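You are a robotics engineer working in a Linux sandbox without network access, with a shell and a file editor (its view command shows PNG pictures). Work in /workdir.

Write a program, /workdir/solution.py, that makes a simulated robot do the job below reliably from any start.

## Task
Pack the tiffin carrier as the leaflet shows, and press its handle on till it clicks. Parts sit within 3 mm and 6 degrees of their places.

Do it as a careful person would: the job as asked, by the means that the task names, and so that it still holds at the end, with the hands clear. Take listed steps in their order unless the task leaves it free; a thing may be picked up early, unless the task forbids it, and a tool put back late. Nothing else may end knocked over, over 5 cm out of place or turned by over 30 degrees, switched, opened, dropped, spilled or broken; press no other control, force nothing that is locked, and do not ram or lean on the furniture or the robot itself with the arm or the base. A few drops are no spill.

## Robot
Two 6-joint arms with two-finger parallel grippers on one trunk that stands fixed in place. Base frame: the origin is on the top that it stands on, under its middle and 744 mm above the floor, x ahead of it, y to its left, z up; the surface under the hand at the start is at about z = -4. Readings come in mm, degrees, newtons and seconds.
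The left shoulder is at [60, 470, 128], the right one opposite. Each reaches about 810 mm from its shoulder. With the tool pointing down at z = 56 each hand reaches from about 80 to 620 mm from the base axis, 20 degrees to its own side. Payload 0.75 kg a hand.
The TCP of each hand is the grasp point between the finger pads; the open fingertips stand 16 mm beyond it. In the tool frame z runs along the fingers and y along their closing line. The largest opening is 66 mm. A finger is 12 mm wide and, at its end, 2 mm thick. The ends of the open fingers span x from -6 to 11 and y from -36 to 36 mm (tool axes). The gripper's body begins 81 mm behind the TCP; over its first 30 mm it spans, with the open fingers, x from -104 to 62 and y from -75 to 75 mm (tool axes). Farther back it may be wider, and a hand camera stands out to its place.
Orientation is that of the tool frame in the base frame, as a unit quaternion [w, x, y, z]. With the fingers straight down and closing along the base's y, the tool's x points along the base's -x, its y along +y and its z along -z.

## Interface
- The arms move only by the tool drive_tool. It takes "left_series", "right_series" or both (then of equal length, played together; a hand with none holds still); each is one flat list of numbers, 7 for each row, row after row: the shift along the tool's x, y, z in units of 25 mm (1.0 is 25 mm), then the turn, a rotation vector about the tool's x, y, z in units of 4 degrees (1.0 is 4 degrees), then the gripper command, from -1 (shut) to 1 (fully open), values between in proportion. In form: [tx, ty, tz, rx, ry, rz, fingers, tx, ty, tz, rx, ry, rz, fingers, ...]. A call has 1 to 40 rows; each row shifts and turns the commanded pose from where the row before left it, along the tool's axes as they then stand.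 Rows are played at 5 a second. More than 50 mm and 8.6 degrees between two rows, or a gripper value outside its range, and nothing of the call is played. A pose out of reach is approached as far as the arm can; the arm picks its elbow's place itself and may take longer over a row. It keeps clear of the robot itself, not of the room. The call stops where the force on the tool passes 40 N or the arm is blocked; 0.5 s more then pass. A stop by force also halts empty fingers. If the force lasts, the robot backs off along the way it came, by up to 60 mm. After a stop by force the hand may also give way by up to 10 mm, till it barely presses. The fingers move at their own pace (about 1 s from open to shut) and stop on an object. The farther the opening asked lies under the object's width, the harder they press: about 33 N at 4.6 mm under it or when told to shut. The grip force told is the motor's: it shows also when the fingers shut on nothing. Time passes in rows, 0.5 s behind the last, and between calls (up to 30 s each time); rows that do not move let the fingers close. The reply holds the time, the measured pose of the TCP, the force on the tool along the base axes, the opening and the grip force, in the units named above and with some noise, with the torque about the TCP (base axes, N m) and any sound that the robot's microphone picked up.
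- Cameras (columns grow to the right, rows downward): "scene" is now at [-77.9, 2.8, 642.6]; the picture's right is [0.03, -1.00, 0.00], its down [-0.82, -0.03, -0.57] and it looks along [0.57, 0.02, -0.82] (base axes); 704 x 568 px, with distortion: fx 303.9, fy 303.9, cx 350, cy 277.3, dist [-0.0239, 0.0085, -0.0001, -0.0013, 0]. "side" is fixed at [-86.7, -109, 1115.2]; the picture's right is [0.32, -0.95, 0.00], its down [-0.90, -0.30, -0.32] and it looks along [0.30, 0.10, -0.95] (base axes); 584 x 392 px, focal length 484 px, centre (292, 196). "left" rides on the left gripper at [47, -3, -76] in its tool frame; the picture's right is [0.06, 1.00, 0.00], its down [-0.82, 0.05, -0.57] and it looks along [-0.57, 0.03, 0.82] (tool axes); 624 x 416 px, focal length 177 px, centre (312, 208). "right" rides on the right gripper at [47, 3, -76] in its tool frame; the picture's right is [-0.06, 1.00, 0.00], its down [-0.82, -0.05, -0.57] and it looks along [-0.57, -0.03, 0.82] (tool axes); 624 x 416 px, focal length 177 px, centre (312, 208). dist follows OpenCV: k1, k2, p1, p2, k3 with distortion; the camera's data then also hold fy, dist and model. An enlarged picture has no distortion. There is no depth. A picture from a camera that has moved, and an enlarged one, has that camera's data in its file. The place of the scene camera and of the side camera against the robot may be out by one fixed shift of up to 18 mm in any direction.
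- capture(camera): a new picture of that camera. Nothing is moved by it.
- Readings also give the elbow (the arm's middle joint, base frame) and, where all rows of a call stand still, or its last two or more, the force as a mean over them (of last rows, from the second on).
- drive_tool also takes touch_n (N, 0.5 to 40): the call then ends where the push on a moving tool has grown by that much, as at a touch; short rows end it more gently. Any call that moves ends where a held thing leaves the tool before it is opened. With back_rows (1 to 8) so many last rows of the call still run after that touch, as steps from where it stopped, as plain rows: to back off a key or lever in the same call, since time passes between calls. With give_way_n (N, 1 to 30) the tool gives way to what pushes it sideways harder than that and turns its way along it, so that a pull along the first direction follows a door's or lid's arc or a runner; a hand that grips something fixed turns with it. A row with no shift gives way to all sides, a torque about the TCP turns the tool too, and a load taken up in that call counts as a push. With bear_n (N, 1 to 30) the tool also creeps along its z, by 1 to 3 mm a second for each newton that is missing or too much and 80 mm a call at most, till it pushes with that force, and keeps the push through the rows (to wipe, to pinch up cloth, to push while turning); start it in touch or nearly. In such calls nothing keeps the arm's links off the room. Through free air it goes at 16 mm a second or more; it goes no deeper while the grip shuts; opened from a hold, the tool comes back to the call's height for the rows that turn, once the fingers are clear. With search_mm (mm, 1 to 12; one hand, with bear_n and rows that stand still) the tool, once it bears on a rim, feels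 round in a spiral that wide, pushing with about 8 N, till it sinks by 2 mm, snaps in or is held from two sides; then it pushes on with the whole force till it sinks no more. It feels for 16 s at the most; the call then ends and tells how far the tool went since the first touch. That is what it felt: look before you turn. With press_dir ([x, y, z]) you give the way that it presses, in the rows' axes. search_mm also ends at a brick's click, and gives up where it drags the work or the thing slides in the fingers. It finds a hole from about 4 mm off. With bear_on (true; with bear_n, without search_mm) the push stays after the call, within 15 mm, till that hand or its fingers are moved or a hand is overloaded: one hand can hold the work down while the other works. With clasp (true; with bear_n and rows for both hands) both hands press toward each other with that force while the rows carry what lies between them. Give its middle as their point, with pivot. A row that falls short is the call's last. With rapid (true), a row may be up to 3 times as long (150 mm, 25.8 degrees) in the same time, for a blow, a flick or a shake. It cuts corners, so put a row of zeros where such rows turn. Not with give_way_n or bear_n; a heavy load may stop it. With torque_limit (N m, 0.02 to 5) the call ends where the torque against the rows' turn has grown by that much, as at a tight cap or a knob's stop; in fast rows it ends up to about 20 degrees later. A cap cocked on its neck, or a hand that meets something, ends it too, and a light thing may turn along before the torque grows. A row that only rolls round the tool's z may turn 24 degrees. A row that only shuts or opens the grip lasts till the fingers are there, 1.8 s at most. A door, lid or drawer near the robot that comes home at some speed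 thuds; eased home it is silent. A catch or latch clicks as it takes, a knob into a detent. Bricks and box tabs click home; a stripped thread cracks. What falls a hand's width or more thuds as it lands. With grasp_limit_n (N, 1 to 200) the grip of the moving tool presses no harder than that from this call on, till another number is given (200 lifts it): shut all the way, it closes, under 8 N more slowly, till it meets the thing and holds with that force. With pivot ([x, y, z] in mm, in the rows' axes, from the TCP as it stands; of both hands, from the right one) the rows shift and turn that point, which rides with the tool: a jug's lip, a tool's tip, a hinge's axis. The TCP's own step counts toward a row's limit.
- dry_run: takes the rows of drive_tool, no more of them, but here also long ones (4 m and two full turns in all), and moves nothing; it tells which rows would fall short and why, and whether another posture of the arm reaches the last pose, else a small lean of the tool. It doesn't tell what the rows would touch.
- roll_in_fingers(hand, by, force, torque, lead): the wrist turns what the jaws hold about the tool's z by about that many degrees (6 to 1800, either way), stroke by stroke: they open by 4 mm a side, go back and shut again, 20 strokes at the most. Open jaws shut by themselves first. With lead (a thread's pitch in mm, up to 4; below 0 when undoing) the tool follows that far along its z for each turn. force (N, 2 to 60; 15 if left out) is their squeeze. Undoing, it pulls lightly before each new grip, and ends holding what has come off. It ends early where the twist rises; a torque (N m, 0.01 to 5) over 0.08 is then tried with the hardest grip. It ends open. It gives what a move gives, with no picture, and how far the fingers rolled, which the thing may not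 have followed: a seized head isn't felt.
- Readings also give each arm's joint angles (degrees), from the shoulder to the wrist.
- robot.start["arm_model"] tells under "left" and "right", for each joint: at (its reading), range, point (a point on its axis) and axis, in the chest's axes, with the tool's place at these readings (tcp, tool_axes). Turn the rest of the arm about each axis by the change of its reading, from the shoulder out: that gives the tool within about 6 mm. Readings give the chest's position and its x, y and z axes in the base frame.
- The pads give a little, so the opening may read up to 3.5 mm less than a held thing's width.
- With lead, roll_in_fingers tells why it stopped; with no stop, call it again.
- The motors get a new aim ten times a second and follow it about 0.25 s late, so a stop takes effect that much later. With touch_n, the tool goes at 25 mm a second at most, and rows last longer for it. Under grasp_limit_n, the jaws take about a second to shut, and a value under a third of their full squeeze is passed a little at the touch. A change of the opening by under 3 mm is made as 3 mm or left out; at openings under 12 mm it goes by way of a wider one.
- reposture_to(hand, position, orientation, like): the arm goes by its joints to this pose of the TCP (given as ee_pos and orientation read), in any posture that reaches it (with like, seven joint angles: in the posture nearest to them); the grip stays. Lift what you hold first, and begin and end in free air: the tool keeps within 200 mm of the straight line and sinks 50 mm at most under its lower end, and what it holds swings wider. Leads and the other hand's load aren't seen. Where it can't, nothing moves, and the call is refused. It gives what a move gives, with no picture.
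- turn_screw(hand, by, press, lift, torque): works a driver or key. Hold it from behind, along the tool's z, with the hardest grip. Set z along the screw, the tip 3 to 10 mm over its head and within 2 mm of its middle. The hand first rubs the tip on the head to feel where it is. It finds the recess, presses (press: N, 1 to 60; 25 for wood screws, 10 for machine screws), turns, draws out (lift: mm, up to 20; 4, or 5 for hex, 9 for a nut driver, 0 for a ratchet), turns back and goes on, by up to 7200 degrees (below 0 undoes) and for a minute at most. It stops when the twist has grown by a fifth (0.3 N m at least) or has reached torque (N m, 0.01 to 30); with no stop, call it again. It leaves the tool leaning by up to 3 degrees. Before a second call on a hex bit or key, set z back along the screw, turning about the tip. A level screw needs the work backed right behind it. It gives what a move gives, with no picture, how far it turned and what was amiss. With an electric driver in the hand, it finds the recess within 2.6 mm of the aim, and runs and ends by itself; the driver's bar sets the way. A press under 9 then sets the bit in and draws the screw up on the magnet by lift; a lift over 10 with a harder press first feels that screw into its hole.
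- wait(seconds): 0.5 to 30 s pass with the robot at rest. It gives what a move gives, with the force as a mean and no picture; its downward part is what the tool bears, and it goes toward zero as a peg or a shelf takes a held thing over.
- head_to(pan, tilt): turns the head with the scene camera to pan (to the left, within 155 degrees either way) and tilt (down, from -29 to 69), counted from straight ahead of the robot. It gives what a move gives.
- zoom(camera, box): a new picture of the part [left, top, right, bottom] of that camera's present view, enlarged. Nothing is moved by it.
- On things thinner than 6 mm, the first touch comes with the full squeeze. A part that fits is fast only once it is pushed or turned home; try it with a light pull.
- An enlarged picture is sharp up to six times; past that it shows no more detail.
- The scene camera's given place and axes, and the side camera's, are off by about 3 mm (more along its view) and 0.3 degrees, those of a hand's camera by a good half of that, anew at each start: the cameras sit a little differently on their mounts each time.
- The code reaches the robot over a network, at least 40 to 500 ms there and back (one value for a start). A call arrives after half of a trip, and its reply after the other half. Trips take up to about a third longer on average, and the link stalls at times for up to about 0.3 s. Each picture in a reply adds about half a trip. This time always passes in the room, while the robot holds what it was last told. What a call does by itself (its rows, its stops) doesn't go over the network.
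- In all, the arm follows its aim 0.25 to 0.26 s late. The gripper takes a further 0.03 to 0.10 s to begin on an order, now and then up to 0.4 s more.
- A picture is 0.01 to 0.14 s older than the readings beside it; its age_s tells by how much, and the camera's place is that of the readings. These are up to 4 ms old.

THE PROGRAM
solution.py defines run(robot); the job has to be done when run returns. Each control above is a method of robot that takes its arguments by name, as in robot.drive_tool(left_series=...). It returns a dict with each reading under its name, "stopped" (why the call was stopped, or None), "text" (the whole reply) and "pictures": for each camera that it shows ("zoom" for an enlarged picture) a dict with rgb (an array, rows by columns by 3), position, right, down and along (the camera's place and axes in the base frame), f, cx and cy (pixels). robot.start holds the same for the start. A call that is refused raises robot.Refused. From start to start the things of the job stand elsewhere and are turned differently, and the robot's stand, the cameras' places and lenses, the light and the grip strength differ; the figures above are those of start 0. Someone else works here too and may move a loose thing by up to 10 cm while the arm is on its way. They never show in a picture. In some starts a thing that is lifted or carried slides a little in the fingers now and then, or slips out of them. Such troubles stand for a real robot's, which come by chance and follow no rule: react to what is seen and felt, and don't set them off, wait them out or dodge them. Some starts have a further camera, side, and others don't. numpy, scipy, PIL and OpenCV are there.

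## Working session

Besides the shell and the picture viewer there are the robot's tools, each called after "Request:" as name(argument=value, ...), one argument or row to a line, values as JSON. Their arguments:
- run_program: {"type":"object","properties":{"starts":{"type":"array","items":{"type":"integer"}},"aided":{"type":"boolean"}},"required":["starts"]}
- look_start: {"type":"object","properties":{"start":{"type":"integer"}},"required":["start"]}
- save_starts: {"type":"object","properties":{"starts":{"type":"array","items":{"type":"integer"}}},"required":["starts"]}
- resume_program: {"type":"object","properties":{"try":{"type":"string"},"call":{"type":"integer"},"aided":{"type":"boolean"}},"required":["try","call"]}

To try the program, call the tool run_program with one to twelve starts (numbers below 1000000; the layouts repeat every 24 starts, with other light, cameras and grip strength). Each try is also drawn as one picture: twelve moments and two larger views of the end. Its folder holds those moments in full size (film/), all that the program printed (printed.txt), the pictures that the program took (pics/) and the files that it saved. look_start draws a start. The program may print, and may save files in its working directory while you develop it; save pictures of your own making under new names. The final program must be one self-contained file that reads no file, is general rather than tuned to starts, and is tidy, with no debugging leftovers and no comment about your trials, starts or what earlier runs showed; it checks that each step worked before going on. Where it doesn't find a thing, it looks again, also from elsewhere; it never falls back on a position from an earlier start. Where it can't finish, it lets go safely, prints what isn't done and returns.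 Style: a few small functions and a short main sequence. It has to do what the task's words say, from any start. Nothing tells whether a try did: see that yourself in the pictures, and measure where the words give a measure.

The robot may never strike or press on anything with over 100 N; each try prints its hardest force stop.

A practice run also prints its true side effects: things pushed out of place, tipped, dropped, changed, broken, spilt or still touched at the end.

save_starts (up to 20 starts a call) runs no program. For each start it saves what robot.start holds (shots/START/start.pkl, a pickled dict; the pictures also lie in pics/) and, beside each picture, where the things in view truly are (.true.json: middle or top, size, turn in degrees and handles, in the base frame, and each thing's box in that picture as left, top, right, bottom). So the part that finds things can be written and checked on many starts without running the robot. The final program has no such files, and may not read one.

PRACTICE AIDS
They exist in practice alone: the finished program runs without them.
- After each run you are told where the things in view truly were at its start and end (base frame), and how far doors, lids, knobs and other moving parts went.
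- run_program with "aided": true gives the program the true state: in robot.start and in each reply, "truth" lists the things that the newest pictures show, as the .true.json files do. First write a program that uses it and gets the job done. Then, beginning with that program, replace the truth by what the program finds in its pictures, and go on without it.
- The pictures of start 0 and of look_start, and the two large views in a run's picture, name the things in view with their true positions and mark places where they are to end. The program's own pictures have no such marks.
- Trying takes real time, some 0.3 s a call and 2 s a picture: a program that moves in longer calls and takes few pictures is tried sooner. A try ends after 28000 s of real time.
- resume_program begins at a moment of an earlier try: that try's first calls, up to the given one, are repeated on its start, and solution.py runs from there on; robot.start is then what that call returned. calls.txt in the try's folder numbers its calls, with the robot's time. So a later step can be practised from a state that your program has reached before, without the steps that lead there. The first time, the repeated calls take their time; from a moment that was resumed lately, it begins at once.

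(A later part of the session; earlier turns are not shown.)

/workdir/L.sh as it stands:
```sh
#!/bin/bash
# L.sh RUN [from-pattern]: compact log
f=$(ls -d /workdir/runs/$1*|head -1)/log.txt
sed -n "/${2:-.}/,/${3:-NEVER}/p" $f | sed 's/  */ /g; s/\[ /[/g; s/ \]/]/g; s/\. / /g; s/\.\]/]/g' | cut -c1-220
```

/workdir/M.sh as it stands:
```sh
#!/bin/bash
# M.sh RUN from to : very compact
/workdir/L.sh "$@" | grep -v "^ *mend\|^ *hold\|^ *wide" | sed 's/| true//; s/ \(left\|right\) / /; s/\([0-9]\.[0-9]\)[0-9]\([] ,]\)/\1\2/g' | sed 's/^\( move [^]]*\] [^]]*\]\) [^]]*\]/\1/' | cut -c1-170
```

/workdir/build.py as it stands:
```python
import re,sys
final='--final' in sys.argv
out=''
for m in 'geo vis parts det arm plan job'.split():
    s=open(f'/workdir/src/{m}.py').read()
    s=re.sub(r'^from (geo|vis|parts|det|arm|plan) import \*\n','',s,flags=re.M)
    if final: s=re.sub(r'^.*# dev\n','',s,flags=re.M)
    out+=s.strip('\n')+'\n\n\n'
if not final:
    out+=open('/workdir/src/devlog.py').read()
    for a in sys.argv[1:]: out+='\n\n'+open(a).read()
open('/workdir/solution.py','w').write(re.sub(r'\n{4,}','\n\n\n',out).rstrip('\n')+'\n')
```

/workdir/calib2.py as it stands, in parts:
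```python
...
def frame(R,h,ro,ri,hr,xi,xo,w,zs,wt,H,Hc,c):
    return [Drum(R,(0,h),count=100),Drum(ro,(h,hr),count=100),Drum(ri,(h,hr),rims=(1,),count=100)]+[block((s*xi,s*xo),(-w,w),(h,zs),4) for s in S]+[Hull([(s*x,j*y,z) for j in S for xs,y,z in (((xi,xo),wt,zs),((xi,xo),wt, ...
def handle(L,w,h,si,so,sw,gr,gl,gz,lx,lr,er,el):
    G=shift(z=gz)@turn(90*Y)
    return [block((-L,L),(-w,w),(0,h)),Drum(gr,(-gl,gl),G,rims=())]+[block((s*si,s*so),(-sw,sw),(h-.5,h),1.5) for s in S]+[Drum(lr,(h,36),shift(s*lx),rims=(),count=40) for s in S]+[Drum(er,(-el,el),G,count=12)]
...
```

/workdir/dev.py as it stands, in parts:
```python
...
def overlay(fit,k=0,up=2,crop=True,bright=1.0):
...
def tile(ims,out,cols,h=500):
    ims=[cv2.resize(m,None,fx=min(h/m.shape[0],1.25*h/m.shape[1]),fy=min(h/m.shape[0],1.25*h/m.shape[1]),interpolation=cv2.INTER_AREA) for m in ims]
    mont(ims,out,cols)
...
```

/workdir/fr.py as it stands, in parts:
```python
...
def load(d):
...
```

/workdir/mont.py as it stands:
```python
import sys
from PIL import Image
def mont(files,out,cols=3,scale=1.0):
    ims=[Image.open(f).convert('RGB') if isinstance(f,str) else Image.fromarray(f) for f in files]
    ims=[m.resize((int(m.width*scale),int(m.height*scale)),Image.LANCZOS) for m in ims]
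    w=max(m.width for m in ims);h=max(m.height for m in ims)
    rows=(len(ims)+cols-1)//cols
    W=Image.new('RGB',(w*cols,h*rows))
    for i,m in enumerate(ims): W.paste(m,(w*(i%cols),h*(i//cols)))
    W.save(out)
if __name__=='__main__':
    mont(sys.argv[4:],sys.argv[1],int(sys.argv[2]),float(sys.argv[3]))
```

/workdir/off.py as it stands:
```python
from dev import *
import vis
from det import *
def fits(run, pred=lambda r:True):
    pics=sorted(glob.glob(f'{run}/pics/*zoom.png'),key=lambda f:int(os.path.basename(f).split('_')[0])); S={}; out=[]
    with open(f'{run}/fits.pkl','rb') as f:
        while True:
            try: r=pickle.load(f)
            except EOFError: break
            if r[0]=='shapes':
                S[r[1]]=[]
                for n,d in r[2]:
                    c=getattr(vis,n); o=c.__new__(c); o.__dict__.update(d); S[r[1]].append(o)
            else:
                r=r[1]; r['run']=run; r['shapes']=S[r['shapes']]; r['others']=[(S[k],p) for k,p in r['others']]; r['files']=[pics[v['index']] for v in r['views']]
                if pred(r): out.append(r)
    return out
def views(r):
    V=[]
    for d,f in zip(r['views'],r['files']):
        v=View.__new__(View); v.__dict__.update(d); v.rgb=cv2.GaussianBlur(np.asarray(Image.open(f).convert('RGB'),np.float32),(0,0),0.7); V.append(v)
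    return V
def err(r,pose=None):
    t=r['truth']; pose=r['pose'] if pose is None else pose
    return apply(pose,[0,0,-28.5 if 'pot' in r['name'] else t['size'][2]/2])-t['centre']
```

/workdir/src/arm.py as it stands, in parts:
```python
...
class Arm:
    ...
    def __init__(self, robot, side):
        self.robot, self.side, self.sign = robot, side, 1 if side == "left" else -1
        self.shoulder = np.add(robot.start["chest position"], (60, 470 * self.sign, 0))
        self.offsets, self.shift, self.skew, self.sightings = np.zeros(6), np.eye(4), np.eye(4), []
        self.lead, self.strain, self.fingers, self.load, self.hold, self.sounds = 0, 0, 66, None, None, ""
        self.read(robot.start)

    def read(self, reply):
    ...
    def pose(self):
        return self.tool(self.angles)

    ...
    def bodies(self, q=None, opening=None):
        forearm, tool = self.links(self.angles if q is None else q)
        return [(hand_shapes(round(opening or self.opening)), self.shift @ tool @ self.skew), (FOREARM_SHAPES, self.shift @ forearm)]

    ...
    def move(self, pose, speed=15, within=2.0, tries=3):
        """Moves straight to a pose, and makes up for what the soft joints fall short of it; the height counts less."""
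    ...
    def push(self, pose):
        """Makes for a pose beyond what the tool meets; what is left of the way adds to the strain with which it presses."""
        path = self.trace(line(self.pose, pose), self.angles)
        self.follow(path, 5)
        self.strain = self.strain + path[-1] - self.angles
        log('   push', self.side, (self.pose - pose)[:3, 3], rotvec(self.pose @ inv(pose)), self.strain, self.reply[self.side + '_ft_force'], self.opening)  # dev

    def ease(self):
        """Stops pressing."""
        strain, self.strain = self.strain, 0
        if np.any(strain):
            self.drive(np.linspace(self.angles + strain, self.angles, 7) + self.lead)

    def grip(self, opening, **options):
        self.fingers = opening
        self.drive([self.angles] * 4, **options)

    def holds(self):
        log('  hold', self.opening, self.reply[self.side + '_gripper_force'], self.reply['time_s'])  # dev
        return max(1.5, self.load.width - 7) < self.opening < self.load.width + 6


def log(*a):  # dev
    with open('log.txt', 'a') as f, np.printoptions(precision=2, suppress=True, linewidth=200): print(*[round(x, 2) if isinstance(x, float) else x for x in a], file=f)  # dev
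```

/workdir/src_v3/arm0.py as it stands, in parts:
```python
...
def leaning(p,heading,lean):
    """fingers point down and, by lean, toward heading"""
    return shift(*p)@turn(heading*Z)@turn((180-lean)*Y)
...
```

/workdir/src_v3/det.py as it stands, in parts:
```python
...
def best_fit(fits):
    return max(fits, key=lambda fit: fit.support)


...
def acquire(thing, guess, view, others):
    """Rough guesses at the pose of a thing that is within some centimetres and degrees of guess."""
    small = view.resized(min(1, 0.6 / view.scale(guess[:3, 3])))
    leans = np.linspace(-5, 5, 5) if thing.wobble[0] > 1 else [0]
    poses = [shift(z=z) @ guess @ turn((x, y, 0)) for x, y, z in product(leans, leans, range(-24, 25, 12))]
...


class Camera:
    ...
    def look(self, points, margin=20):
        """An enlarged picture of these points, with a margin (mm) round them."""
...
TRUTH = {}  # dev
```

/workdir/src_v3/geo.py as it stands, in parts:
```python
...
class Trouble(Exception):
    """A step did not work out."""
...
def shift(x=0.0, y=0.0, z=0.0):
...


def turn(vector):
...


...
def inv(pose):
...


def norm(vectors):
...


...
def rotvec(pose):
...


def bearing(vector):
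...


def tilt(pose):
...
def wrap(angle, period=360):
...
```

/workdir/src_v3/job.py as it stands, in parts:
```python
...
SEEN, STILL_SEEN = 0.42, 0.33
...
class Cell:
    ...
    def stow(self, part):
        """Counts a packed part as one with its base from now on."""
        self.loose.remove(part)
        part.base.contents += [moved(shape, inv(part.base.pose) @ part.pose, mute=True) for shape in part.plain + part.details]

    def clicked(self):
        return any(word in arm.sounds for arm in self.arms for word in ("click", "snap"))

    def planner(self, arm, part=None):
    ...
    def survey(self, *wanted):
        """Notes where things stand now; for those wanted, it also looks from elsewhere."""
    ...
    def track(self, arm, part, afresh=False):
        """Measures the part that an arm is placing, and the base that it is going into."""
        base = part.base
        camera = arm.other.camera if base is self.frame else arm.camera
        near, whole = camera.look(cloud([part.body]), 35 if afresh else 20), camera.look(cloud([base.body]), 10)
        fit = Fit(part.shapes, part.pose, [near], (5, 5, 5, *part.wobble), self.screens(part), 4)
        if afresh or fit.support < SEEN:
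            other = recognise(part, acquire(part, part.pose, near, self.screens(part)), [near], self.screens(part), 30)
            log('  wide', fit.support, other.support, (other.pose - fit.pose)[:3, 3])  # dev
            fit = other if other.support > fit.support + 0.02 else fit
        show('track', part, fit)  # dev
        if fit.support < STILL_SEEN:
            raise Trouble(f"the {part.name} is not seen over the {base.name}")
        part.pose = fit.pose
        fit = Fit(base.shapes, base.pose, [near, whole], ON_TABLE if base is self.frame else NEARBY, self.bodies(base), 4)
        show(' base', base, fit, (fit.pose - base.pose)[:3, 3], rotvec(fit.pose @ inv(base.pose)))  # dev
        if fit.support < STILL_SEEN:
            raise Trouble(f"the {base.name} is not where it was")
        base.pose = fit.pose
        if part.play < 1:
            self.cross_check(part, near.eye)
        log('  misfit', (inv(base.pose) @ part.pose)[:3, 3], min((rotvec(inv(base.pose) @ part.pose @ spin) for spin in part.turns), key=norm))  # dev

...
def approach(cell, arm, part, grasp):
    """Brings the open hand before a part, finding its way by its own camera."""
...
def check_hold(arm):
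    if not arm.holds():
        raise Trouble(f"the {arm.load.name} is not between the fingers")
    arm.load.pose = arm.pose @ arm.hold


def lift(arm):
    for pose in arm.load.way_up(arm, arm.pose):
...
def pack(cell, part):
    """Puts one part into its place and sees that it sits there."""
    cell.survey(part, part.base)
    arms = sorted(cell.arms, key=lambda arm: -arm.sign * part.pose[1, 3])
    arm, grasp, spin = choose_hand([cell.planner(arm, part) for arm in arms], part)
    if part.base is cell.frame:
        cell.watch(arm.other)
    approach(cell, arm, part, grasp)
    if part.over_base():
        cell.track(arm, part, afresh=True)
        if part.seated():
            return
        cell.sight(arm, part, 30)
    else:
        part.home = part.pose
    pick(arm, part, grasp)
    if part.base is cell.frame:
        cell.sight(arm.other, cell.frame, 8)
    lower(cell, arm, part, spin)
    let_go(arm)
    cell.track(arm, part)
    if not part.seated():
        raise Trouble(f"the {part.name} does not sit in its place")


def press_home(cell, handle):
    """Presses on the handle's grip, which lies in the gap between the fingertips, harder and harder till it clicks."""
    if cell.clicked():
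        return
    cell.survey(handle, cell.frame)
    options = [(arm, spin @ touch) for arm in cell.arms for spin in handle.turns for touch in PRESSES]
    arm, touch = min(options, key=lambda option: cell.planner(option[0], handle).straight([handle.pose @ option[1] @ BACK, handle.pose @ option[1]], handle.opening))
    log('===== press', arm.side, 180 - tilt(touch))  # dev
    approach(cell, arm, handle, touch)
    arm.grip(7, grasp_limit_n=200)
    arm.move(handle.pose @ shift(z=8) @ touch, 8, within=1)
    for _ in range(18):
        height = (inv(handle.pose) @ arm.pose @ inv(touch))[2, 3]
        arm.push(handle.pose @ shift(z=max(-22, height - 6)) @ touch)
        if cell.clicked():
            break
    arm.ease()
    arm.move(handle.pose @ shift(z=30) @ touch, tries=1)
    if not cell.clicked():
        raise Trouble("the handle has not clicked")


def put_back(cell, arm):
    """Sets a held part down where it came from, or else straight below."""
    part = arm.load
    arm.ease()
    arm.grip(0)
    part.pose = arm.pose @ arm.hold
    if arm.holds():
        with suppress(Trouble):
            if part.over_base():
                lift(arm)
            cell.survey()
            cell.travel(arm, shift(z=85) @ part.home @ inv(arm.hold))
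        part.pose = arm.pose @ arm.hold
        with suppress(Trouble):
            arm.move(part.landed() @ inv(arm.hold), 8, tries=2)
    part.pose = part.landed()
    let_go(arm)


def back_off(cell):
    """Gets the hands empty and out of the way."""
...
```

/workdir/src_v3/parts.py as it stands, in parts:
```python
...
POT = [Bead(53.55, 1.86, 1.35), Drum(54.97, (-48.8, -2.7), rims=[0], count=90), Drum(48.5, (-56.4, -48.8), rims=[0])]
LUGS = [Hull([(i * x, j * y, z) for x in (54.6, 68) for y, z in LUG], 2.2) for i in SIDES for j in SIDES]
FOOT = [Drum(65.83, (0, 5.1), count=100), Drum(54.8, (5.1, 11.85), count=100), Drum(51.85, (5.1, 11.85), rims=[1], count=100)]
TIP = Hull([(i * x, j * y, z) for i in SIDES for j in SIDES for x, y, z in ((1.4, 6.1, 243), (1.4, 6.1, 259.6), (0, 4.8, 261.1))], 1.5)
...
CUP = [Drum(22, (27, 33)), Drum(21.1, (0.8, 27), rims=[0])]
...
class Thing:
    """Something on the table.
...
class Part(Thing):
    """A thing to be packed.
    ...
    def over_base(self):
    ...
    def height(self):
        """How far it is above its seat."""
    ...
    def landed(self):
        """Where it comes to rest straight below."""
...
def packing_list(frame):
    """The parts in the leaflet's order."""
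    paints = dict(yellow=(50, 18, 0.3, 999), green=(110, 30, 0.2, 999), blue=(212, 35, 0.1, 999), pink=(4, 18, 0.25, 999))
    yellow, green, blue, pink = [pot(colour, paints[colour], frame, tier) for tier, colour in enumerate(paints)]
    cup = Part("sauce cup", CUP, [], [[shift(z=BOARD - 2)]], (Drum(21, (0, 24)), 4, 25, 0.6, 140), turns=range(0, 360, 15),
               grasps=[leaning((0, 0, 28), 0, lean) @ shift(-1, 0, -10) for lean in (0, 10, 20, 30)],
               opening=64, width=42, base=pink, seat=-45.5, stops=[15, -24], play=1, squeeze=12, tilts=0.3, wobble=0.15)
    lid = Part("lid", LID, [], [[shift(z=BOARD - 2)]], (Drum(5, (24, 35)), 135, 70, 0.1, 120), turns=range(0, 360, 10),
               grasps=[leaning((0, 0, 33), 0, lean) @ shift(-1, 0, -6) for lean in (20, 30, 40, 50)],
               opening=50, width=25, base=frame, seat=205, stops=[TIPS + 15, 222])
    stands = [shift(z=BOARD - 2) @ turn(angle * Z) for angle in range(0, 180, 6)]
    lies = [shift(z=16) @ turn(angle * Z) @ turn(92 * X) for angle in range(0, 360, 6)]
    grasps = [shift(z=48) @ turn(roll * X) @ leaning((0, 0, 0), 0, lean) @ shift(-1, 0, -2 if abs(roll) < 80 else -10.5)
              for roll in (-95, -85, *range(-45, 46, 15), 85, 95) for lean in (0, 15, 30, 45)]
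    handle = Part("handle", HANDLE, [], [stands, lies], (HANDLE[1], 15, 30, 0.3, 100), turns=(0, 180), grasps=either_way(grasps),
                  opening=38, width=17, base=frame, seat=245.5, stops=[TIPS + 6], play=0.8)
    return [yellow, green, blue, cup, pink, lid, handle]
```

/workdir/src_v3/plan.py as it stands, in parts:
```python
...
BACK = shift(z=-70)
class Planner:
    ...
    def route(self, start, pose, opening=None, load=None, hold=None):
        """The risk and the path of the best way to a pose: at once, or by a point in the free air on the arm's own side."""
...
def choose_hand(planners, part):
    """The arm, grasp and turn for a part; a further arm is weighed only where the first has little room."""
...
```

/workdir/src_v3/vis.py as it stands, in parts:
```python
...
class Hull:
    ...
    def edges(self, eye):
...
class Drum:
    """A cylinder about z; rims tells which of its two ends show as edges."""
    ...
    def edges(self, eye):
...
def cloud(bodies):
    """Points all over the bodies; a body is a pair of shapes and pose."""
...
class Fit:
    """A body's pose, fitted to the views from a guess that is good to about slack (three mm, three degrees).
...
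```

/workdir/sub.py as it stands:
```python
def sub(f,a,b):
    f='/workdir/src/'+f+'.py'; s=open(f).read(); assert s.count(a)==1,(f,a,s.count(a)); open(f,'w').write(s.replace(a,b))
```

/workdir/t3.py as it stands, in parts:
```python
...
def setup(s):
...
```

```bash
cd /workdir && python3 - <<'E'
from sub import sub
sub('vis','''    """A cylinder about z; rims tells which of its two ends show as edges."""''','''    """A cylinder about z, open at its top; rims tells which of its two ends show as edges."""''')
sub('vis','''        return np.maximum(middle - half, ends[0]), np.minimum(middle + half, ends[1])
''','''        enter, leave = np.maximum(middle - half, ends[0]), np.minimum(middle + half, ends[1])
        return enter, np.where((enter < 0) & (leave == ends[1]) & (rays[:, 2] > 0), 0, leave)
''')
sub('vis','super().__init__(radius - width, (-2 * height, -height))','super().__init__(radius - width, (-46, -height), count=20)')
E
cat > t11.py <<'E'
from off import *
import sys
WELL=[Drum(r,(-45.5,-35.5),rims=[1],count=50) for r in (22.4,25.6)]
ims=[]
for run in sorted(sum([glob.glob('runs/'+a+'*') for a in sys.argv[1:]],[])):
    F=fits(run)
    for i,r in enumerate(F):
        if r['tag']=='sight' and r['name']=='pink pot' and F[i+1]['name']=='sauce cup' and F[i+1]['tag']=='track':
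            V=views(r); old=[x for x in F[:i] if x['name']=='pink pot' and x['tag']=='inspect'][-1]['pose']
            th=Thing('p',POT,LUGS+WELL)
            f=best_fit(Fit(th.shapes,g,V,(15,15,15,3,3,3),r['others'],7) for g in acquire(th,old,V[0],r['others']))
            print(run[5:],'old',rotvec(r['pose']@inv(old)).round(1),round(r['support'],2),'new',rotvec(f.pose@inv(old)).round(1),round(f.support,2),(f.pose-old)[:3,3].round(1),'scene tilt',round(tilt(old),1),r['truth']['tilt'])
            ims.append(overlay(f))
tile(ims[:12],'a.png',4,300)
E
export OMP_NUM_THREADS=1; python3 t11.py 018 019
```

```text
018_start24 old [ 0.  -2.7 -0.1] 0.63 new [ 0.2 -0.5  0. ] 0.69 [ 4.5  1.  -1.3] scene tilt 0.1 0
018_start34 old [ 0.   0.1 -0.2] 0.64 new [ 0.2  0.2 -0.2] 0.67 [ 5.   4.7 -0.9] scene tilt 0.2 0
018_start41 old [-0.2 -0.1 -0.2] 0.65 new [ 0.1 -0.  -0.1] 0.7 [ 4.1  3.7 -0.6] scene tilt 0.2 0
018_start42 old [-0.1 -0.   0.3] 0.61 new [-0.2 -0.1  0.2] 0.68 [-0.3  0.2  0.5] scene tilt 0.1 0
019_start1 old [ 0.1 -0.   0.3] 0.58 new [ 0.2 -0.5  0.4] 0.64 [0.7 3.3 1.8] scene tilt 0.6 0
019_start14 old [ 0.  -0.4  0.2] 0.63 new [ 0.1 -0.3  0.2] 0.64 [7.7 6.  1.6] scene tilt 0.4 0
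019_start15 old [-1.2 -3.4  0.4] 0.64 new [ 0.  -0.3  0.5] 0.69 [ 2.7  2.8 -0.7] scene tilt 0.3 0
019_start15 old [-3.7  0.3  0.3] 0.56 new [-2.   0.1  0.3] 0.65 [ 7.8 -4.7  1.5] scene tilt 0.3 0
019_start16 old [ 0.8 -0.2 -0.1] 0.63 new [ 0.6 -0.2 -0.1] 0.67 [ 4.8  3.5 -0.6] scene tilt 0.1 0
019_start19 old [ 0.6 -0.2  0.2] 0.63 new [ 0.2 -0.6  0.1] 0.7 [ 4.9  3.6 -0.3] scene tilt 0.2 0
019_start20 old [ 0.3  0.2 -0.2] 0.65 new [ 0.3  0.2 -0.2] 0.68 [ 2.8  0.9 -0.8] scene tilt 0.2 0
019_start26 old [-1.4 -2.2 -0.4] 0.6 new [ 0.6 -1.2  0.1] 0.71 [10.7  2.9  5.7] scene tilt 0.6 0
019_start30 old [-1.7 -0.6  0.1] 0.59 new [-0.1  0.4  0.2] 0.63 [ 5.9  2.1 -2.2] scene tilt 0.1 0
```

View /workdir/a.png

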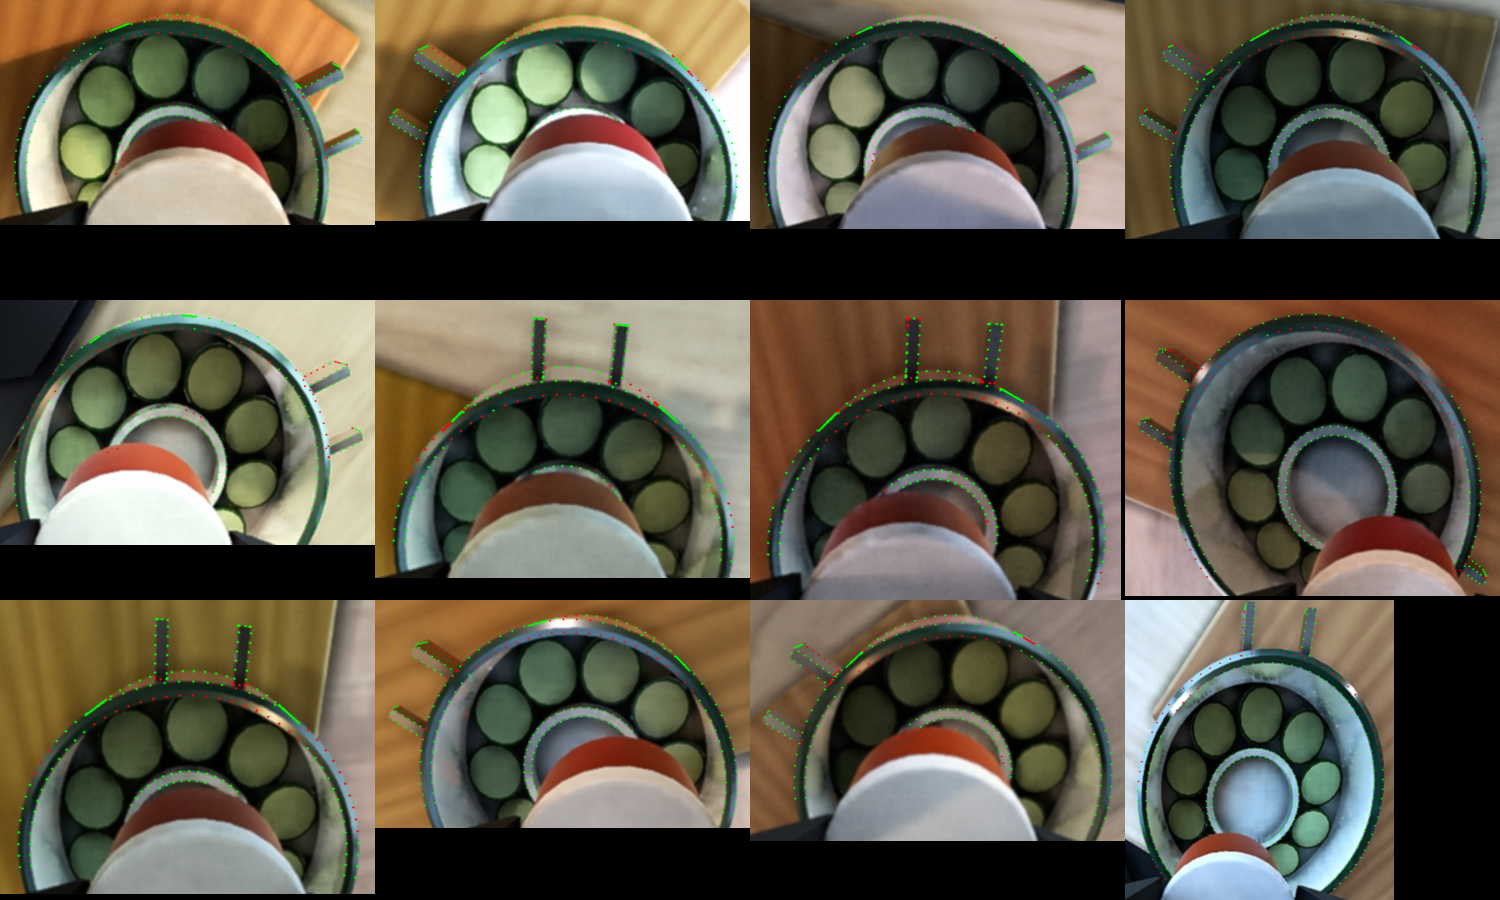

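```bash
cd /workdir && cat > t12.py <<'E'
from off import *
import sys,collections
WELL=[Drum(r,(-45.5,-35.5),rims=[1],count=50) for r in (22.4,25.6)]
S=collections.defaultdict(list)
for run in sorted(sum([glob.glob('runs/'+a+'*') for a in sys.argv[1:]],[])):
    s=run[5:]
    for r in fits(run):
        if r['name']=='pink pot':
            V=views(r); a=Fit(r['shapes'],r['pose'],V,r['slack'],r['others'],2.5); b=Fit(POT+r['shapes'][3:]+WELL,r['pose'],V,r['slack'],r['others'],2.5)
            S[r['tag'],len(r['shapes'])].append((a.support,b.support,norm((a.pose-b.pose)[:3,3]),norm(rotvec(a.pose@inv(b.pose)))))
        if r['name']=='sauce cup' and r['tag']=='track':
            V=views(r); f=Fit(CUP,r['guess'],V,(3,3,3,4,4,0.1),r['others'],4); rel=rotvec(f.pose@inv(r['guess']))@V[0].pose[:3,0]
            s+=f" | {r['truth']['tilt']}:{tilt(f.pose):.0f} {rel:.0f}"
    print(s)
for k,v in S.items(): v=np.array(v); print(k,len(v),v.mean(0).round(2),v.min(0).round(2),v.max(0).round(2))
E
export OMP_NUM_THREADS=1; python3 t12.py 018 019
```

```text
018_start24 | 0:2 -0 | 2:0 -0 | 1:1 -0 | 1:1 -0 | 1:2 -0 | 0:1 -2 | 0:3 -4
018_start34 | 1:1 -0 | 0:0 0 | 0:0 -0 | 1:1 0 | 1:1 0 | 1:1 0 | 2:2 0 | 0:1 -2 | 0:1 -2
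018_start41 | 1:1 -0 | 0:1 -0 | 0:1 -0 | 1:0 0 | 0:0 0 | 0:0 1
018_start42 | 2:2 -1 | 1:0 -1 | 1:1 -1 | 0:0 -1 | 0:0 -2 | 0:0 -1
019_start1 | 1:1 -0 | 1:1 -0 | 1:0 -0 | 4:3 -1 | 1:1 -0 | 0:0 -0
019_start14 | 1:1 0 | 1:1 0 | 0:1 0 | 1:1 0 | 0:1 1 | 0:0 2
019_start15 | 1:3 -0 | 4:0 -0 | 4:0 -0 | 1:3 -0 | 14:0 -2 | 15:1 -2 | 15:2 -1 | 16:1 -5 | 2:2 3 | 4:3 3 | 4:4 3 | 0:1 -1 | 0:1 -1
019_start16 | 1:1 -0 | 1:1 -0 | 1:1 -0 | 1:0 -0 | 0:0 -0 | 0:0 0
019_start19 | 1:1 -0 | 0:1 -0 | 0:1 -0 | 0:1 -2 | 0:2 -2
019_start20 | 1:1 0 | 0:1 -0 | 1:1 -0 | 0:0 -1 | 0:0 -0
019_start26 | 1:2 -0 | 2:0 -0 | 1:1 -0 | 1:2 -0 | 1:2 -0 | 0:3 -2 | 0:2 -3
019_start30 | 1:1 0 | 2:1 0 | 2:0 0 | 2:0 0 | 0:2 0 | 0:2 -1 | 0:1 -2
('inspect', 7) 27 [0.65 0.69 0.18 0.13] [0.57 0.58 0.04 0.08] [0.69 0.73 0.4  0.21]
('sight', 7) 13 [0.62 0.66 0.2  0.7 ] [0.56 0.54 0.01 0.05] [0.65 0.71 0.74 2.32]
('base', 7) 82 [0.61 0.66 0.15 0.39] [0.34 0.35 0.01 0.02] [0.69 0.76 0.72 2.16]
('inspect', 9) 12 [0.63 0.65 0.07 0.06] [0.55 0.58 0.01 0.02] [0.69 0.7  0.25 0.15]
('sight', 9) 24 [0.65 0.65 0.01 0.01] [0.55 0.57 0.   0.  ] [0.75 0.75 0.05 0.05]
('track', 9) 95 [0.65 0.65 0.01 0.01] [0.54 0.54 0.   0.  ] [0.75 0.75 0.1  0.04]
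```

```bash
cd /workdir && cat runs/01[4-9]*/log.txt | grep TEXT | sed 's/row [0-9]*/row N/' | cut -c1-120 | sort | uniq -c; ls runs/007_start0/pics | tail -4; ls runs | head -30 | tr '\n' ' '
```

```text
     26   TEXT heard: snap
      1   TEXT heard: thud
      5   TEXT stopped in row N (left hand): the held thing left the tool; the commanded pose is now the measured one
      1   TEXT stopped in row N (right hand): the force on the tool passed its limit at 48 N (the readings are from after the st
      1   TEXT stopped in row N (right hand): the held thing left the tool; the commanded pose is now the measured one
020_zoom.json
020_zoom.png
021_zoom.json
021_zoom.png
003_start1 004_start1 005_start1 006_start1 007_start0 007_start11 007_start13 007_start14 007_start15 007_start18 007_start22 007_start23 007_start30 007_start4 007_start5 007_start7 008_start1 009_start1 009_start2 009_start3 009_start8 010_start1 011_start1 012_start1 013_start1 014_start1 015_start2 015_start3 015_start8 016_start27 
```

```bash
cd /workdir && grep -l "thud" runs/01*/log.txt; python3 mont.py a.png 3 0.8 $(for s in 0 13 22; do ls runs/007_start$s/pics/*zoom.png | tail -1; done)
```

```text
runs/017_start42/log.txt
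```

View /workdir/a.png

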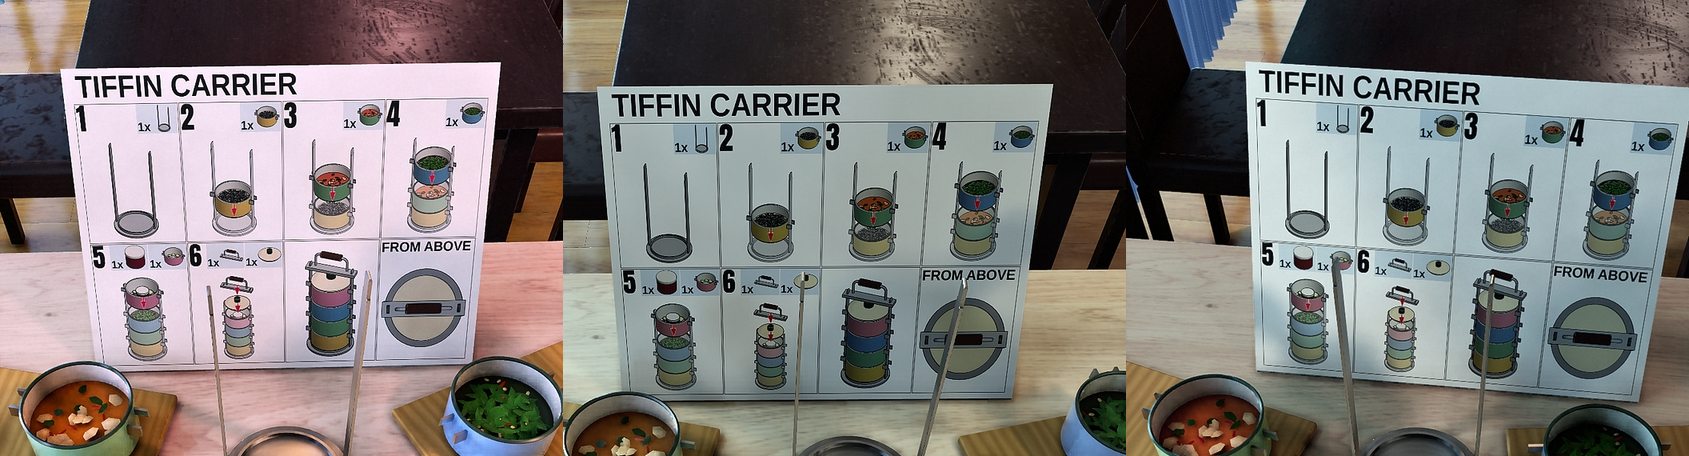

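```bash
cd /workdir && grep -l "passed its limit" runs/01*/log.txt; ./M.sh 017_start42 | grep -B22 -A14 "thud" | cut -c1-140
```

```text
runs/015_start2/log.txt
#59 inspect frame sup 0.7 [(672, 0.75)] 1  [417 -54 127] -68.0 0 err [-3.9 -6.2 2.9] 0.2
#60 inspect green pot sup 0.7 [(368, 0.76)] 0.8412996  [421 152 35] -122.0 0 err [-2.5 -5.9 1.2] -0.5
===== green pot 0.8 lean 54.0 [-34.6 40.7 -1] up True
travel [404.5 -234.6 384.4] risk 0.1 [0.0 -14.4 91.9 0.6 103.0 -0.3] [19.0 5.3 60.1 34.2 97.3 -58.2]
#61 sight frame sup 0.6 [(640, 0.65)] [-1.3 0.9 1.9] [0.0 0.1 0.0]  [417 -54 127] -68.0 0 err [-2.6 -6.7 1.3] 0.2
travel [356.0 194.4 104.8] risk 0.1 [4.4 -13.5 92.2 -0.7 102.0 4.3] [-20.1 2.8 130.5 -78.3 45.6 118.8]
#62 sight green pot sup 0.7 [(319, 0.73)] [0.2 0.0 -0.9] [-0.0 0.3 -0.1]  [421 152 35] -122.0 0 err [-2.7 -6.4 2.5] -0.6
 move [-0.2 0.2 -2.0] [0.3 -0.0 0.3] [-9.2, 3.7, 2.8]
#63 sight green pot sup 0.6 [(268, 0.66)] [-0.3 0.3 -0.1] [0.1 -0.1 0.1]  [421 152 35] -122.0 0 err [-2.1 -6 1.2] -0.3
 move [-1.3 0.5 0.5] [-0.2 -0.0 -0.1] [-8.3, 5.8, 3.8]
 move [0.3 0.1 0.3] [0.1 0.1 -0.2] [-8.7, 5.3, 2.5]
 move [-2.4 1.2 -11.2] [0.8 1.3 0.1] [-0.3, -1.0, -11.1]
 move [0.2 0.4 0.7] [-0.2 0.1 -0.1] [2.1, -1.5, -9.3]
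#64 sight frame sup 0.6 [(258, 0.64), (289, 0.7)] [-0.1 -0.5 -0.9] [0.0 -0.1 -0.1]  [417 -54 127] -68.0 0 err [-3.9 -6.3 3.4] 0.1
travel [366.3 -83.5 349.6] risk 0.0 [-28.7 2.8 119.6 -70.8 42.5 100.9] [-64.8 25.3 47.1 18.5 56.3 -21.9]
#65 track green pot sup 0.7 [(285, 0.67)]  [399 -38 322] -80.0 2 err [-4.5 -7.8 3.2] -0.3
#66 base frame sup 0.6 [(59, 0.56), (596, 0.66)] [-0.0 0.0 0] [-0 -0 0.0]  [417 -54 127] -68.0 0 err [-4 -6.1 2.9] 0.2
 misfit [-21.3 -11.7 354.2] [0.9 -1.3 -12.5]
 inhand [-33.1 37.7 -3.0] [-7.5 3.1 1.6] [-1.4 -0.3 7.4]
TROUBLE the green pot has turned too far in the fingers
 move [-0.4 -1.0 0.4] [-0.1 0.1 0.2] [-8.0, 15.2, -12.4]
travel [368.8 138.3 146.6] risk 0.0 [-65.5 26.3 45.2 18.8 58.6 -22.1] [-27.3 5.8 115.5 -65.9 49.1 102.7]
 TEXT heard: thud
 TEXT stopped in row 19 (left hand): the held thing the tool; the commanded pose is now the measured one
 move [4.1 -3.9 19.0] [-1.9 -1.1 0.3] [-0.6, 3.6, 19.5]
 move [-1.1 -1.6 18.2] [-0.0 0.2 0.1] [3.6, -2.0, 10.2]
 move [-2.4 1.0 -17.7] [1.6 1.9 -0.1] [9.8, -4.8, -4.0]
travel [330 470 300] risk 0.1 [-20.5 8.1 122.0 -69.2 49.8 113.5] [2.6 -14.6 92.4 0.2 101.8 2.5]
travel [330 -470 300] risk 0.1 [19.4 5.3 59.4 33.5 97.5 -57.4] [0.4 -14.9 91.8 0.0 103.1 0.5]
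#67 inspect frame sup 0.7 [(672, 0.76)] 1  [417 -54 127] -68.0 0 err [-3.9 -6.2 2.9] 0.2
#68 inspect green pot sup 0.1 [(358, 0.19)] 0.1886626  [400 120 35] -143.0 0 err [26.1 2.8 7.3] -32.7
#69 inspect green pot sup 0.7 [(355, 0.71)] 0.77989817  [400 120 35] -143.0 0 err [-2.9 -6.2 1.4] 0.2
===== green pot 0.8 lean 54.0 [-34.6 40.7 -1] up True
travel [404.6 -234.6 384.4] risk 0.1 [-0 -15.3 92.3 0.7 102.8 0.2] [19.0 5.5 59.9 34.2 97.3 -58.2]
#70 sight frame sup 0.6 [(641, 0.64)] [-0.8 -3.6 0.1] [0.1 -0.4 0.3]  [417 -54 127] -68.0 0 err [-3.8 -4.4 1.4] 0.5
travel [355.3 180.9 105.0] risk 0.1 [3.8 -14.7 93.0 -0.5 101.6 3.8] [-19.3 11.6 117.9 -65.3 62 120.5]
#71 sight green pot sup 0.7 [(320, 0.75)] [-1.5 -0.3 0.1] [-0.1 0.1 -0.2]  [400 120 35] -143.0 0 err [-1.6 -6.3 1.6] -0.1
```

```bash
cd /workdir && python3 - <<'E'
from sub import sub
sub('parts','''FOOT = [Drum(65.83''','''WELL = [Drum(radius, (-45.5, -35.5), rims=[1], count=50) for radius in (22.4, 25.6)]
FOOT = [Drum(65.83''')
sub('parts','''    cup = Part("sauce cup"''','''    pink.details += WELL
    cup = Part("sauce cup"''')
sub('job','''        if fit.support < STILL_SEEN:
            raise Trouble(f"the {part.name} is not seen''','''        if fit.support < STILL_SEEN or camera is arm.camera and norm((fit.pose - part.pose)[:3, 3]) > 10:
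            raise Trouble(f"the {part.name} is not seen''')
sub('job','''    def clicked(self):
        return any(word in arm.sounds for arm in self.arms for word in ("click", "snap"))
''','''    def latched(self, part):
        return part is self.parts[-1] and any(word in arm.sounds for arm in self.arms for word in ("click", "snap"))
''')
sub('job','''for shape in part.plain + part.details]
''','''for shape in part.plain + part.details]
        for arm in self.arms:
            arm.sounds = ""
''')
sub('job','''    if not arm.holds():
        raise Trouble(f"the {arm.load.name} is not between the fingers")
    arm.load.pose = arm.pose @ arm.hold
''','''    arm.load.pose = arm.pose @ arm.hold
    if not arm.holds():
        raise Trouble(f"the {arm.load.name} is not between the fingers")
''')
sub('job','''    cell.survey(part, part.base)
''','''    if cell.latched(part):
        return
    cell.survey(part, part.base)
''')
s=open('src/job.py').read().replace('cell.clicked()','cell.latched(handle)'); open('src/job.py','w').write(s)
sub('job','''    part.pose = arm.pose @ arm.hold
    if arm.holds():
        with suppress(Trouble):
            if part.over_base():''','''    if not cell.latched(part):
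        with suppress(Trouble):
            check_hold(arm)
            if part.over_base():''')
sub('job','''        part.pose = arm.pose @ arm.hold
        with suppress(Trouble):
            arm.move(part.landed()''','''        with suppress(Trouble):
            check_hold(arm)
            arm.move(part.landed()''')
E
cat t3.py; cat > mv.py <<'E'
import glob,re,numpy as np,sys
for d in sorted(sum([glob.glob('runs/'+a+'*') for a in sys.argv[1:]],[])):
    last={}
    for l in open(d+'/log.txt'):
        if l.startswith('  hold'): last={k:v for k,v in last.items() if k!=cur}
        m=re.match(r'===== (.*?) (left|right)',l)
        if m: cur=m[1]
        m=re.match(r'#\d+ +(\S+) (.*?) sup.*true \[(.*?)\] (\S+) (\S+)',l)
        if m:
            p=np.array(m[3].split()+[m[4],m[5]],float)
            if m[2] in last and m[1] in('sight','inspect','base') and np.linalg.norm((p-last[m[2]])[:2])>15: print(d[5:],cur,'|',m[1],m[2],last[m[2]][:2],p-last[m[2]],round(np.linalg.norm((p-last[m[2]])[:2])))
            last[m[2]]=p
E
python3 mv.py 015 016 017 018 019
```

```text
from dev import *
import job, plan, arm as armmod
from job import *
import time,types
armmod.log=plan.log=job.log=lambda *a:None
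NAMES={'leaflet':'tiffin leaflet','yellow pot':'yellow tiffin pot','green pot':'green tiffin pot','blue pot':'blue tiffin pot','pink pot':'pink tiffin pot','sauce cup':'chilli sauce cup','lid':'tiffin lid','handle':'carrying handle'}
def setup(s):
    d=pickle.load(open(f'shots/{s}/start.pkl','rb')); T={}
    for c in d['pictures']:
      for t in json.load(open(f'shots/{s}/pics/000_{c}.true.json'))['things']: T[t['name']]=t
    cell=Cell(types.SimpleNamespace(start=d))
    for a in cell.arms: a.angles=a.joints(leaning((330,470*a.sign,300),0,0))
    t=T['tiffin frame']; z0=t['foot_top_z'][0]; cell.frame.pose=shift(*t['centre'][:2],z0)@turn(t['yaw']*Z)
    for p in cell.parts:
        t=T.get(NAMES[p.name])
        if t: p.pose=shift(*t['centre'])@turn(t['yaw']*Z)@(turn(t['tilt']*X) if t['tilt']>45 else np.eye(4))@shift(z=28.5 if 'pot' in p.name else -t['size'][2]/2)
    t=T.get('tiffin leaflet')
    if t: cell.leaflet.pose=shift(*t['centre'])@turn(wrap(t['yaw']+90,180)*Z)@turn(27*Y)@shift(z=-143.5)
    return cell,T
if __name__=='__main__':
  for s in [int(a) for a in sys.argv[1:]]:
    cell,T=setup(s); out=[]
    for p in cell.parts:
        if p.pose is None: out.append(p.name[:4]+' ??'); cell.loose.remove(p); continue
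        t0=time.time()
        arms=sorted(cell.arms,key=lambda arm:-arm.sign*p.pose[1,3])
        r,g,sp=choose_grasp(cell.planner(arms[0],p),p); r2=''
        if r>0.9: r2='/%.2f'%choose_grasp(cell.planner(arms[1],p),p)[0]
        out.append('%s %.2f%s L%s %.0fs'%(p.name[:4],r,r2,'-' if g is None else round(180-tilt(g)),time.time()-t0))
        p.pose=p.base.pose@shift(z=p.seat); cell.stow(p)
    print(s,' | '.join(out),flush=True)
016_start27 sauce cup | base pink pot [337. 358.] [ 17. -54.   0.  -1.   0.] 57
016_start47 blue pot | sight blue pot [ 401. -267.] [-54. -36.   0.   0.   0.] 65
017_start34 blue pot | sight blue pot [ 431. -158.] [-79. -59.   0.   1.   0.] 99
017_start42 green pot | base frame [409. -69.] [ 8. 13. -1. 11. -1.] 15
018_start41 lid | sight lid [ 156. -233.] [ 48.  39.  -2. -10.  -2.] 62
019_start15 sauce cup | sight sauce cup [426. 432.] [-43. -45.   0.  -3.   0.] 62
019_start26 sauce cup | sight sauce cup [425. 385.] [-16. -15.   0.   0.   0.] 22
019_start26 sauce cup | sight sauce cup [409. 370.] [-33. -31.   0.  -1.   0.] 45
```

```bash
cd /workdir && cat > t13.py <<'E'
from t3 import *
from scipy.spatial import cKDTree
rng=np.random.default_rng(int(sys.argv[1])); S=[0,1,2,3,4,5,30,7,8,9,10,11,12,13,14,15,16,17,18,19,20,22,23]; t0=time.time(); n=bad=0
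while time.time()-t0<float(sys.argv[2]):
    s=rng.choice(S); k=rng.integers(7); cell,T=setup(s)
    if any(p.pose is None for p in cell.parts): continue
    for p in cell.parts[:k]: p.pose=p.base.pose@shift(z=p.seat); cell.stow(p)
    p=cell.parts[k]; a=rng.uniform(0,6.283); d=rng.uniform(55,100)*np.array([np.cos(a),np.sin(a)]); p.pose=shift(*d)@p.pose
    if cKDTree(cloud(cell.bodies(p,*cell.arms))[:,:2]).query(cloud([p.body])[:,:2])[0].min()<15: continue
    arms=sorted(cell.arms,key=lambda arm:-arm.sign*p.pose[1,3]); n+=1
    try: choose_hand([cell.planner(arm,p) for arm in arms],p)
    except Trouble: bad+=1; print(s,k,p.name,d.round(),p.pose[:2,3].round(),round(bearing(p.pose[:2,0])),flush=True)
print(bad,'of',n)
E
export OMP_NUM_THREADS=1; (python3 t13.py 1 500 > a.txt & python3 t13.py 2 500 > b.txt; wait); cat a.txt b.txt
```

```text
0 of 197
0 of 209
```

```bash
cd /workdir && cat > t14.py <<'E'
from t3 import *
from scipy.spatial import cKDTree
rng=np.random.default_rng(int(sys.argv[1])); S=[0,1,2,3,4,5,30,7,8,9,10,11,12,13,14,15,16,17,18,19,20,22,23]; t0=time.time(); n=bad=0
while time.time()-t0<float(sys.argv[2]):
    s=rng.choice(S); cell,T=setup(s)
    if any(p.pose is None for p in cell.parts): continue
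    p=cell.frame; a=rng.uniform(0,6.283); d=rng.uniform(55,100)*np.array([np.cos(a),np.sin(a)]); p.pose=shift(*d)@p.pose
    if cKDTree(cloud(cell.bodies(p,*cell.arms))[:,:2]).query(cloud([p.body])[:,:2])[0].min()<25: continue
    n+=1
    try:
      for p in cell.parts:
        arms=sorted(cell.arms,key=lambda arm:-arm.sign*p.pose[1,3])
        arm=choose_hand([cell.planner(arm,p) for arm in arms],p)[0].other
        heading = wrap(bearing(cell.frame.pose[:2, 0]) - 90, 180) - 65 * arm.sign
        if cell.planner(arm).route(arm.angles,shift(*cell.frame.pose[:3, 3]) @ turn(heading * Z) @ leaning((-175, 0, 385), 0, 37),66)[0]>=1: raise Trouble('watch')
        p.pose=p.base.pose@shift(z=p.seat); cell.stow(p)
    except Trouble as e: bad+=1; print(s,p.name,d.round(),cell.frame.pose[:2,3].round(),e,flush=True)
print(bad,'of',n)
E
export OMP_NUM_THREADS=1; (python3 t14.py 1 400 > a.txt & python3 t14.py 2 400 > b.txt; wait); cat a.txt b.txt
```

```text
11 pink pot [ 65. -22.] [ 420. -117.] there is no room to take the pink pot
10 yellow pot [19. 64.] [395. 124.] there is no room to take the yellow pot
5 green pot [  7. -86.] [ 378. -166.] there is no room to take the green pot
3 of 24
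7 yellow pot [44. 60.] [437. 127.] there is no room to take the yellow pot
23 green pot [ 64. -57.] [ 436. -105.] there is no room to take the green pot
2 of 22
```

```bash
cd /workdir && cat > x4.py <<'E'
_seated, _misfit, _lower, _run = Part.seated, Part.misfit, lower, run
FAIL = {'blue pot': 2, 'sauce cup': 2, 'lid': 2, 'handle': 2, 'pink pot': 1}; ONCE = {'a': 1, 'b': 1}
def seated(self):
    ok = _seated(self); log('SEATED?', self.name, ok, self.misfit(), self.height())
    if FAIL.get(self.name):
        FAIL[self.name] -= 1; return False
    return ok
def misfit(self):
    if self.name == 'yellow pot' and self.height() < 30 and ONCE.pop('a', 0): raise Trouble('injected')
    return _misfit(self)
def lower(cell, arm, part, spin):
    if part.name == 'green pot' and ONCE.pop('b', 0): cell.frame.pose = shift(-50, 55) @ cell.frame.pose
    _lower(cell, arm, part, spin)
Part.seated, Part.misfit = seated, misfit
_press = press_home
def press_home(cell, handle):
    _press(cell, handle)
    back_off(cell)
    arm, grasp, spin = choose_hand([cell.planner(arm, handle) for arm in cell.arms], handle)
    approach(cell, arm, handle, grasp); arm.move(handle.pose @ grasp, 8, within=1.2); arm.grip(0)
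    for k in range(4):
        arm.push(shift(z=3) @ arm.pose); cell.scene.look(cloud([cell.frame.body]))
        print('pull', arm.pose[2, 3].round(1), arm.reply[arm.side + '_ft_force'], arm.opening, TRUTH['carrying handle']['centre'], TRUTH['tiffin frame']['centre'])
    arm.ease(); arm.move(handle.pose @ grasp, 5); arm.grip(38); arm.move(arm.pose @ BACK, 10, tries=1)
E
python3 build.py x4.py && python3 -c "import solution"
```

```text
(no output)
```

Request:
run_program(
  starts=[32,12],
  aided=true,
)

```text
start 32: the program ran to its end; ended at 1308 s after 715 calls; force stops 0; side effects: none; picture: runs/020_start32/film.png
truly, at the start (base frame, mm): tiffin frame middle [371.0, 50.0, 122.0], turned -90.0 degrees; yellow tiffin pot middle [284.0, -353.0, 30.0], turned 137.0 degrees; green tiffin pot middle [434.0, 267.0, 30.0], turned -101.0 degrees; blue tiffin pot middle [405.0, -170.0, 30.0], turned -91.0 degrees; pink tiffin pot middle [371.0, 454.0, 30.0], turned -10.0 degrees; chilli sauce cup middle [477.0, 427.0, 18.0], turned -7.0 degrees; tiffin lid middle [166.0, -117.0, 19.0], turned 24.0 degrees; carrying handle middle [278.0, 277.0, 30.0], turned -11.0 degrees; tiffin parts board middle [319.0, -228.0, -4.0], turned -91.0 degrees; tiffin parts board middle [363.0, 347.0, -4.0], turned -101.0 degrees
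truly, at the end (base frame, mm): tiffin frame middle [370.0, 52.0, 122.0], turned -88.0 degrees; yellow tiffin pot middle [370.0, 51.0, 25.0], turned -88.0 degrees; green tiffin pot middle [370.0, 53.0, 75.0], turned -88.0 degrees; blue tiffin pot middle [370.0, 51.0, 125.0], turned -89.0 degrees; pink tiffin pot middle [369.0, 51.0, 175.0], turned -88.0 degrees; chilli sauce cup middle [369.0, 52.0, 175.0], turned -79.0 degrees; tiffin lid middle [369.0, 51.0, 214.0], turned -15.0 degrees; carrying handle middle [370.0, 52.0, 263.0], turned -88.0 degrees; tiffin parts board middle [363.0, 347.0, -4.0], turned -101.0 degrees; tiffin parts board middle [319.0, -228.0, -4.0], turned -91.0 degrees
Setback: injected
Setback: the frame is not where it was
Setback: the blue pot does not sit in its place
Setback: the sauce cup does not sit in its place
Setback: the sauce cup is not seen over the pink pot
Setback: the pink pot does not sit in its place
Setback: the lid does not sit in its place
Setback: the handle does not sit in its place
pull 288.6 [-10.7, 8.8, -4.5] 16.6 [369.0, 52.0, 263.0] [369.0, 52.0, 122.0]
pull 288.6 [-10.7, 8.9, -5.9] 16.6 [369.0, 52.0, 263.0] [369.0, 52.0, 122.0]
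pull 288.9 [-10.8, 10.6, -2.8] 16.7 [370.0, 52.0, 263.0] [370.0, 52.0, 122.0]
pull 288.9 [-9.1, 8.4, -3.9] 16.7 [370.0, 52.0, 263.0] [370.0, 52.0, 122.0]
The tiffin carrier is packed, and its handle has clicked.

start 12: the program ran to its end; ended at 1321 s after 713 calls; force stops 0; side effects: none; picture: runs/020_start12/film.png
truly, at the start (base frame, mm): tiffin frame middle [360.0, -21.0, 122.0], turned -86.0 degrees; yellow tiffin pot middle [337.0, -426.0, 30.0], turned 109.0 degrees; green tiffin pot middle [387.0, 188.0, 30.0], turned -101.0 degrees; blue tiffin pot middle [411.0, -222.0, 30.0], turned -78.0 degrees; pink tiffin pot middle [322.0, 394.0, 30.0], turned -123.0 degrees; chilli sauce cup middle [433.0, 337.0, 18.0], turned 165.0 degrees; tiffin lid middle [159.0, -159.0, 15.0], turned 153.0 degrees; carrying handle middle [231.0, 199.0, 30.0], turned -11.0 degrees; tiffin parts board middle [317.0, 268.0, -4.0], turned -101.0 degrees; tiffin parts board middle [340.0, -298.0, -4.0], turned -78.0 degrees; tiffin leaflet middle [605.0, -1.0, 124.0], turned -91.0 degrees
truly, at the end (base frame, mm): tiffin frame middle [359.0, -19.0, 122.0], turned -87.0 degrees; yellow tiffin pot middle [360.0, -18.0, 24.0], turned -87.0 degrees; green tiffin pot middle [360.0, -19.0, 74.0], turned -88.0 degrees; blue tiffin pot middle [359.0, -18.0, 124.0], turned -87.0 degrees; pink tiffin pot middle [360.0, -18.0, 174.0], turned 94.0 degrees; chilli sauce cup middle [359.0, -18.0, 175.0], turned 109.0 degrees; tiffin lid middle [361.0, -19.0, 214.0], turned -64.0 degrees; carrying handle middle [359.0, -19.0, 263.0], turned -87.0 degrees; tiffin parts board middle [340.0, -298.0, -4.0], turned -78.0 degrees; tiffin parts board middle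 [317.0, 268.0, -4.0], turned -101.0 degrees
Setback: injected
Setback: the frame is not where it was
Setback: the blue pot does not sit in its place
Setback: the sauce cup does not sit in its place
Setback: the sauce cup is not seen over the pink pot
Setback: the pink pot does not sit in its place
Setback: the lid does not sit in its place
Setback: the handle does not sit in its place
pull 278.5 [-7.3, 7.6, -6.9] 16.8 [360.0, -19.0, 263.0] [360.0, -19.0, 122.0]
pull 278.6 [-7.8, 8.3, -9.2] 16.8 [359.0, -19.0, 263.0] [359.0, -19.0, 122.0]
pull 278.9 [-8.7, 8.3, -12.0] 16.8 [359.0, -19.0, 263.0] [359.0, -19.0, 122.0]
pull 279.0 [-8.9, 8.6, -12.6] 16.8 [359.0, -19.0, 263.0] [359.0, -19.0, 122.0]
The tiffin carrier is packed, and its handle has clicked.
```

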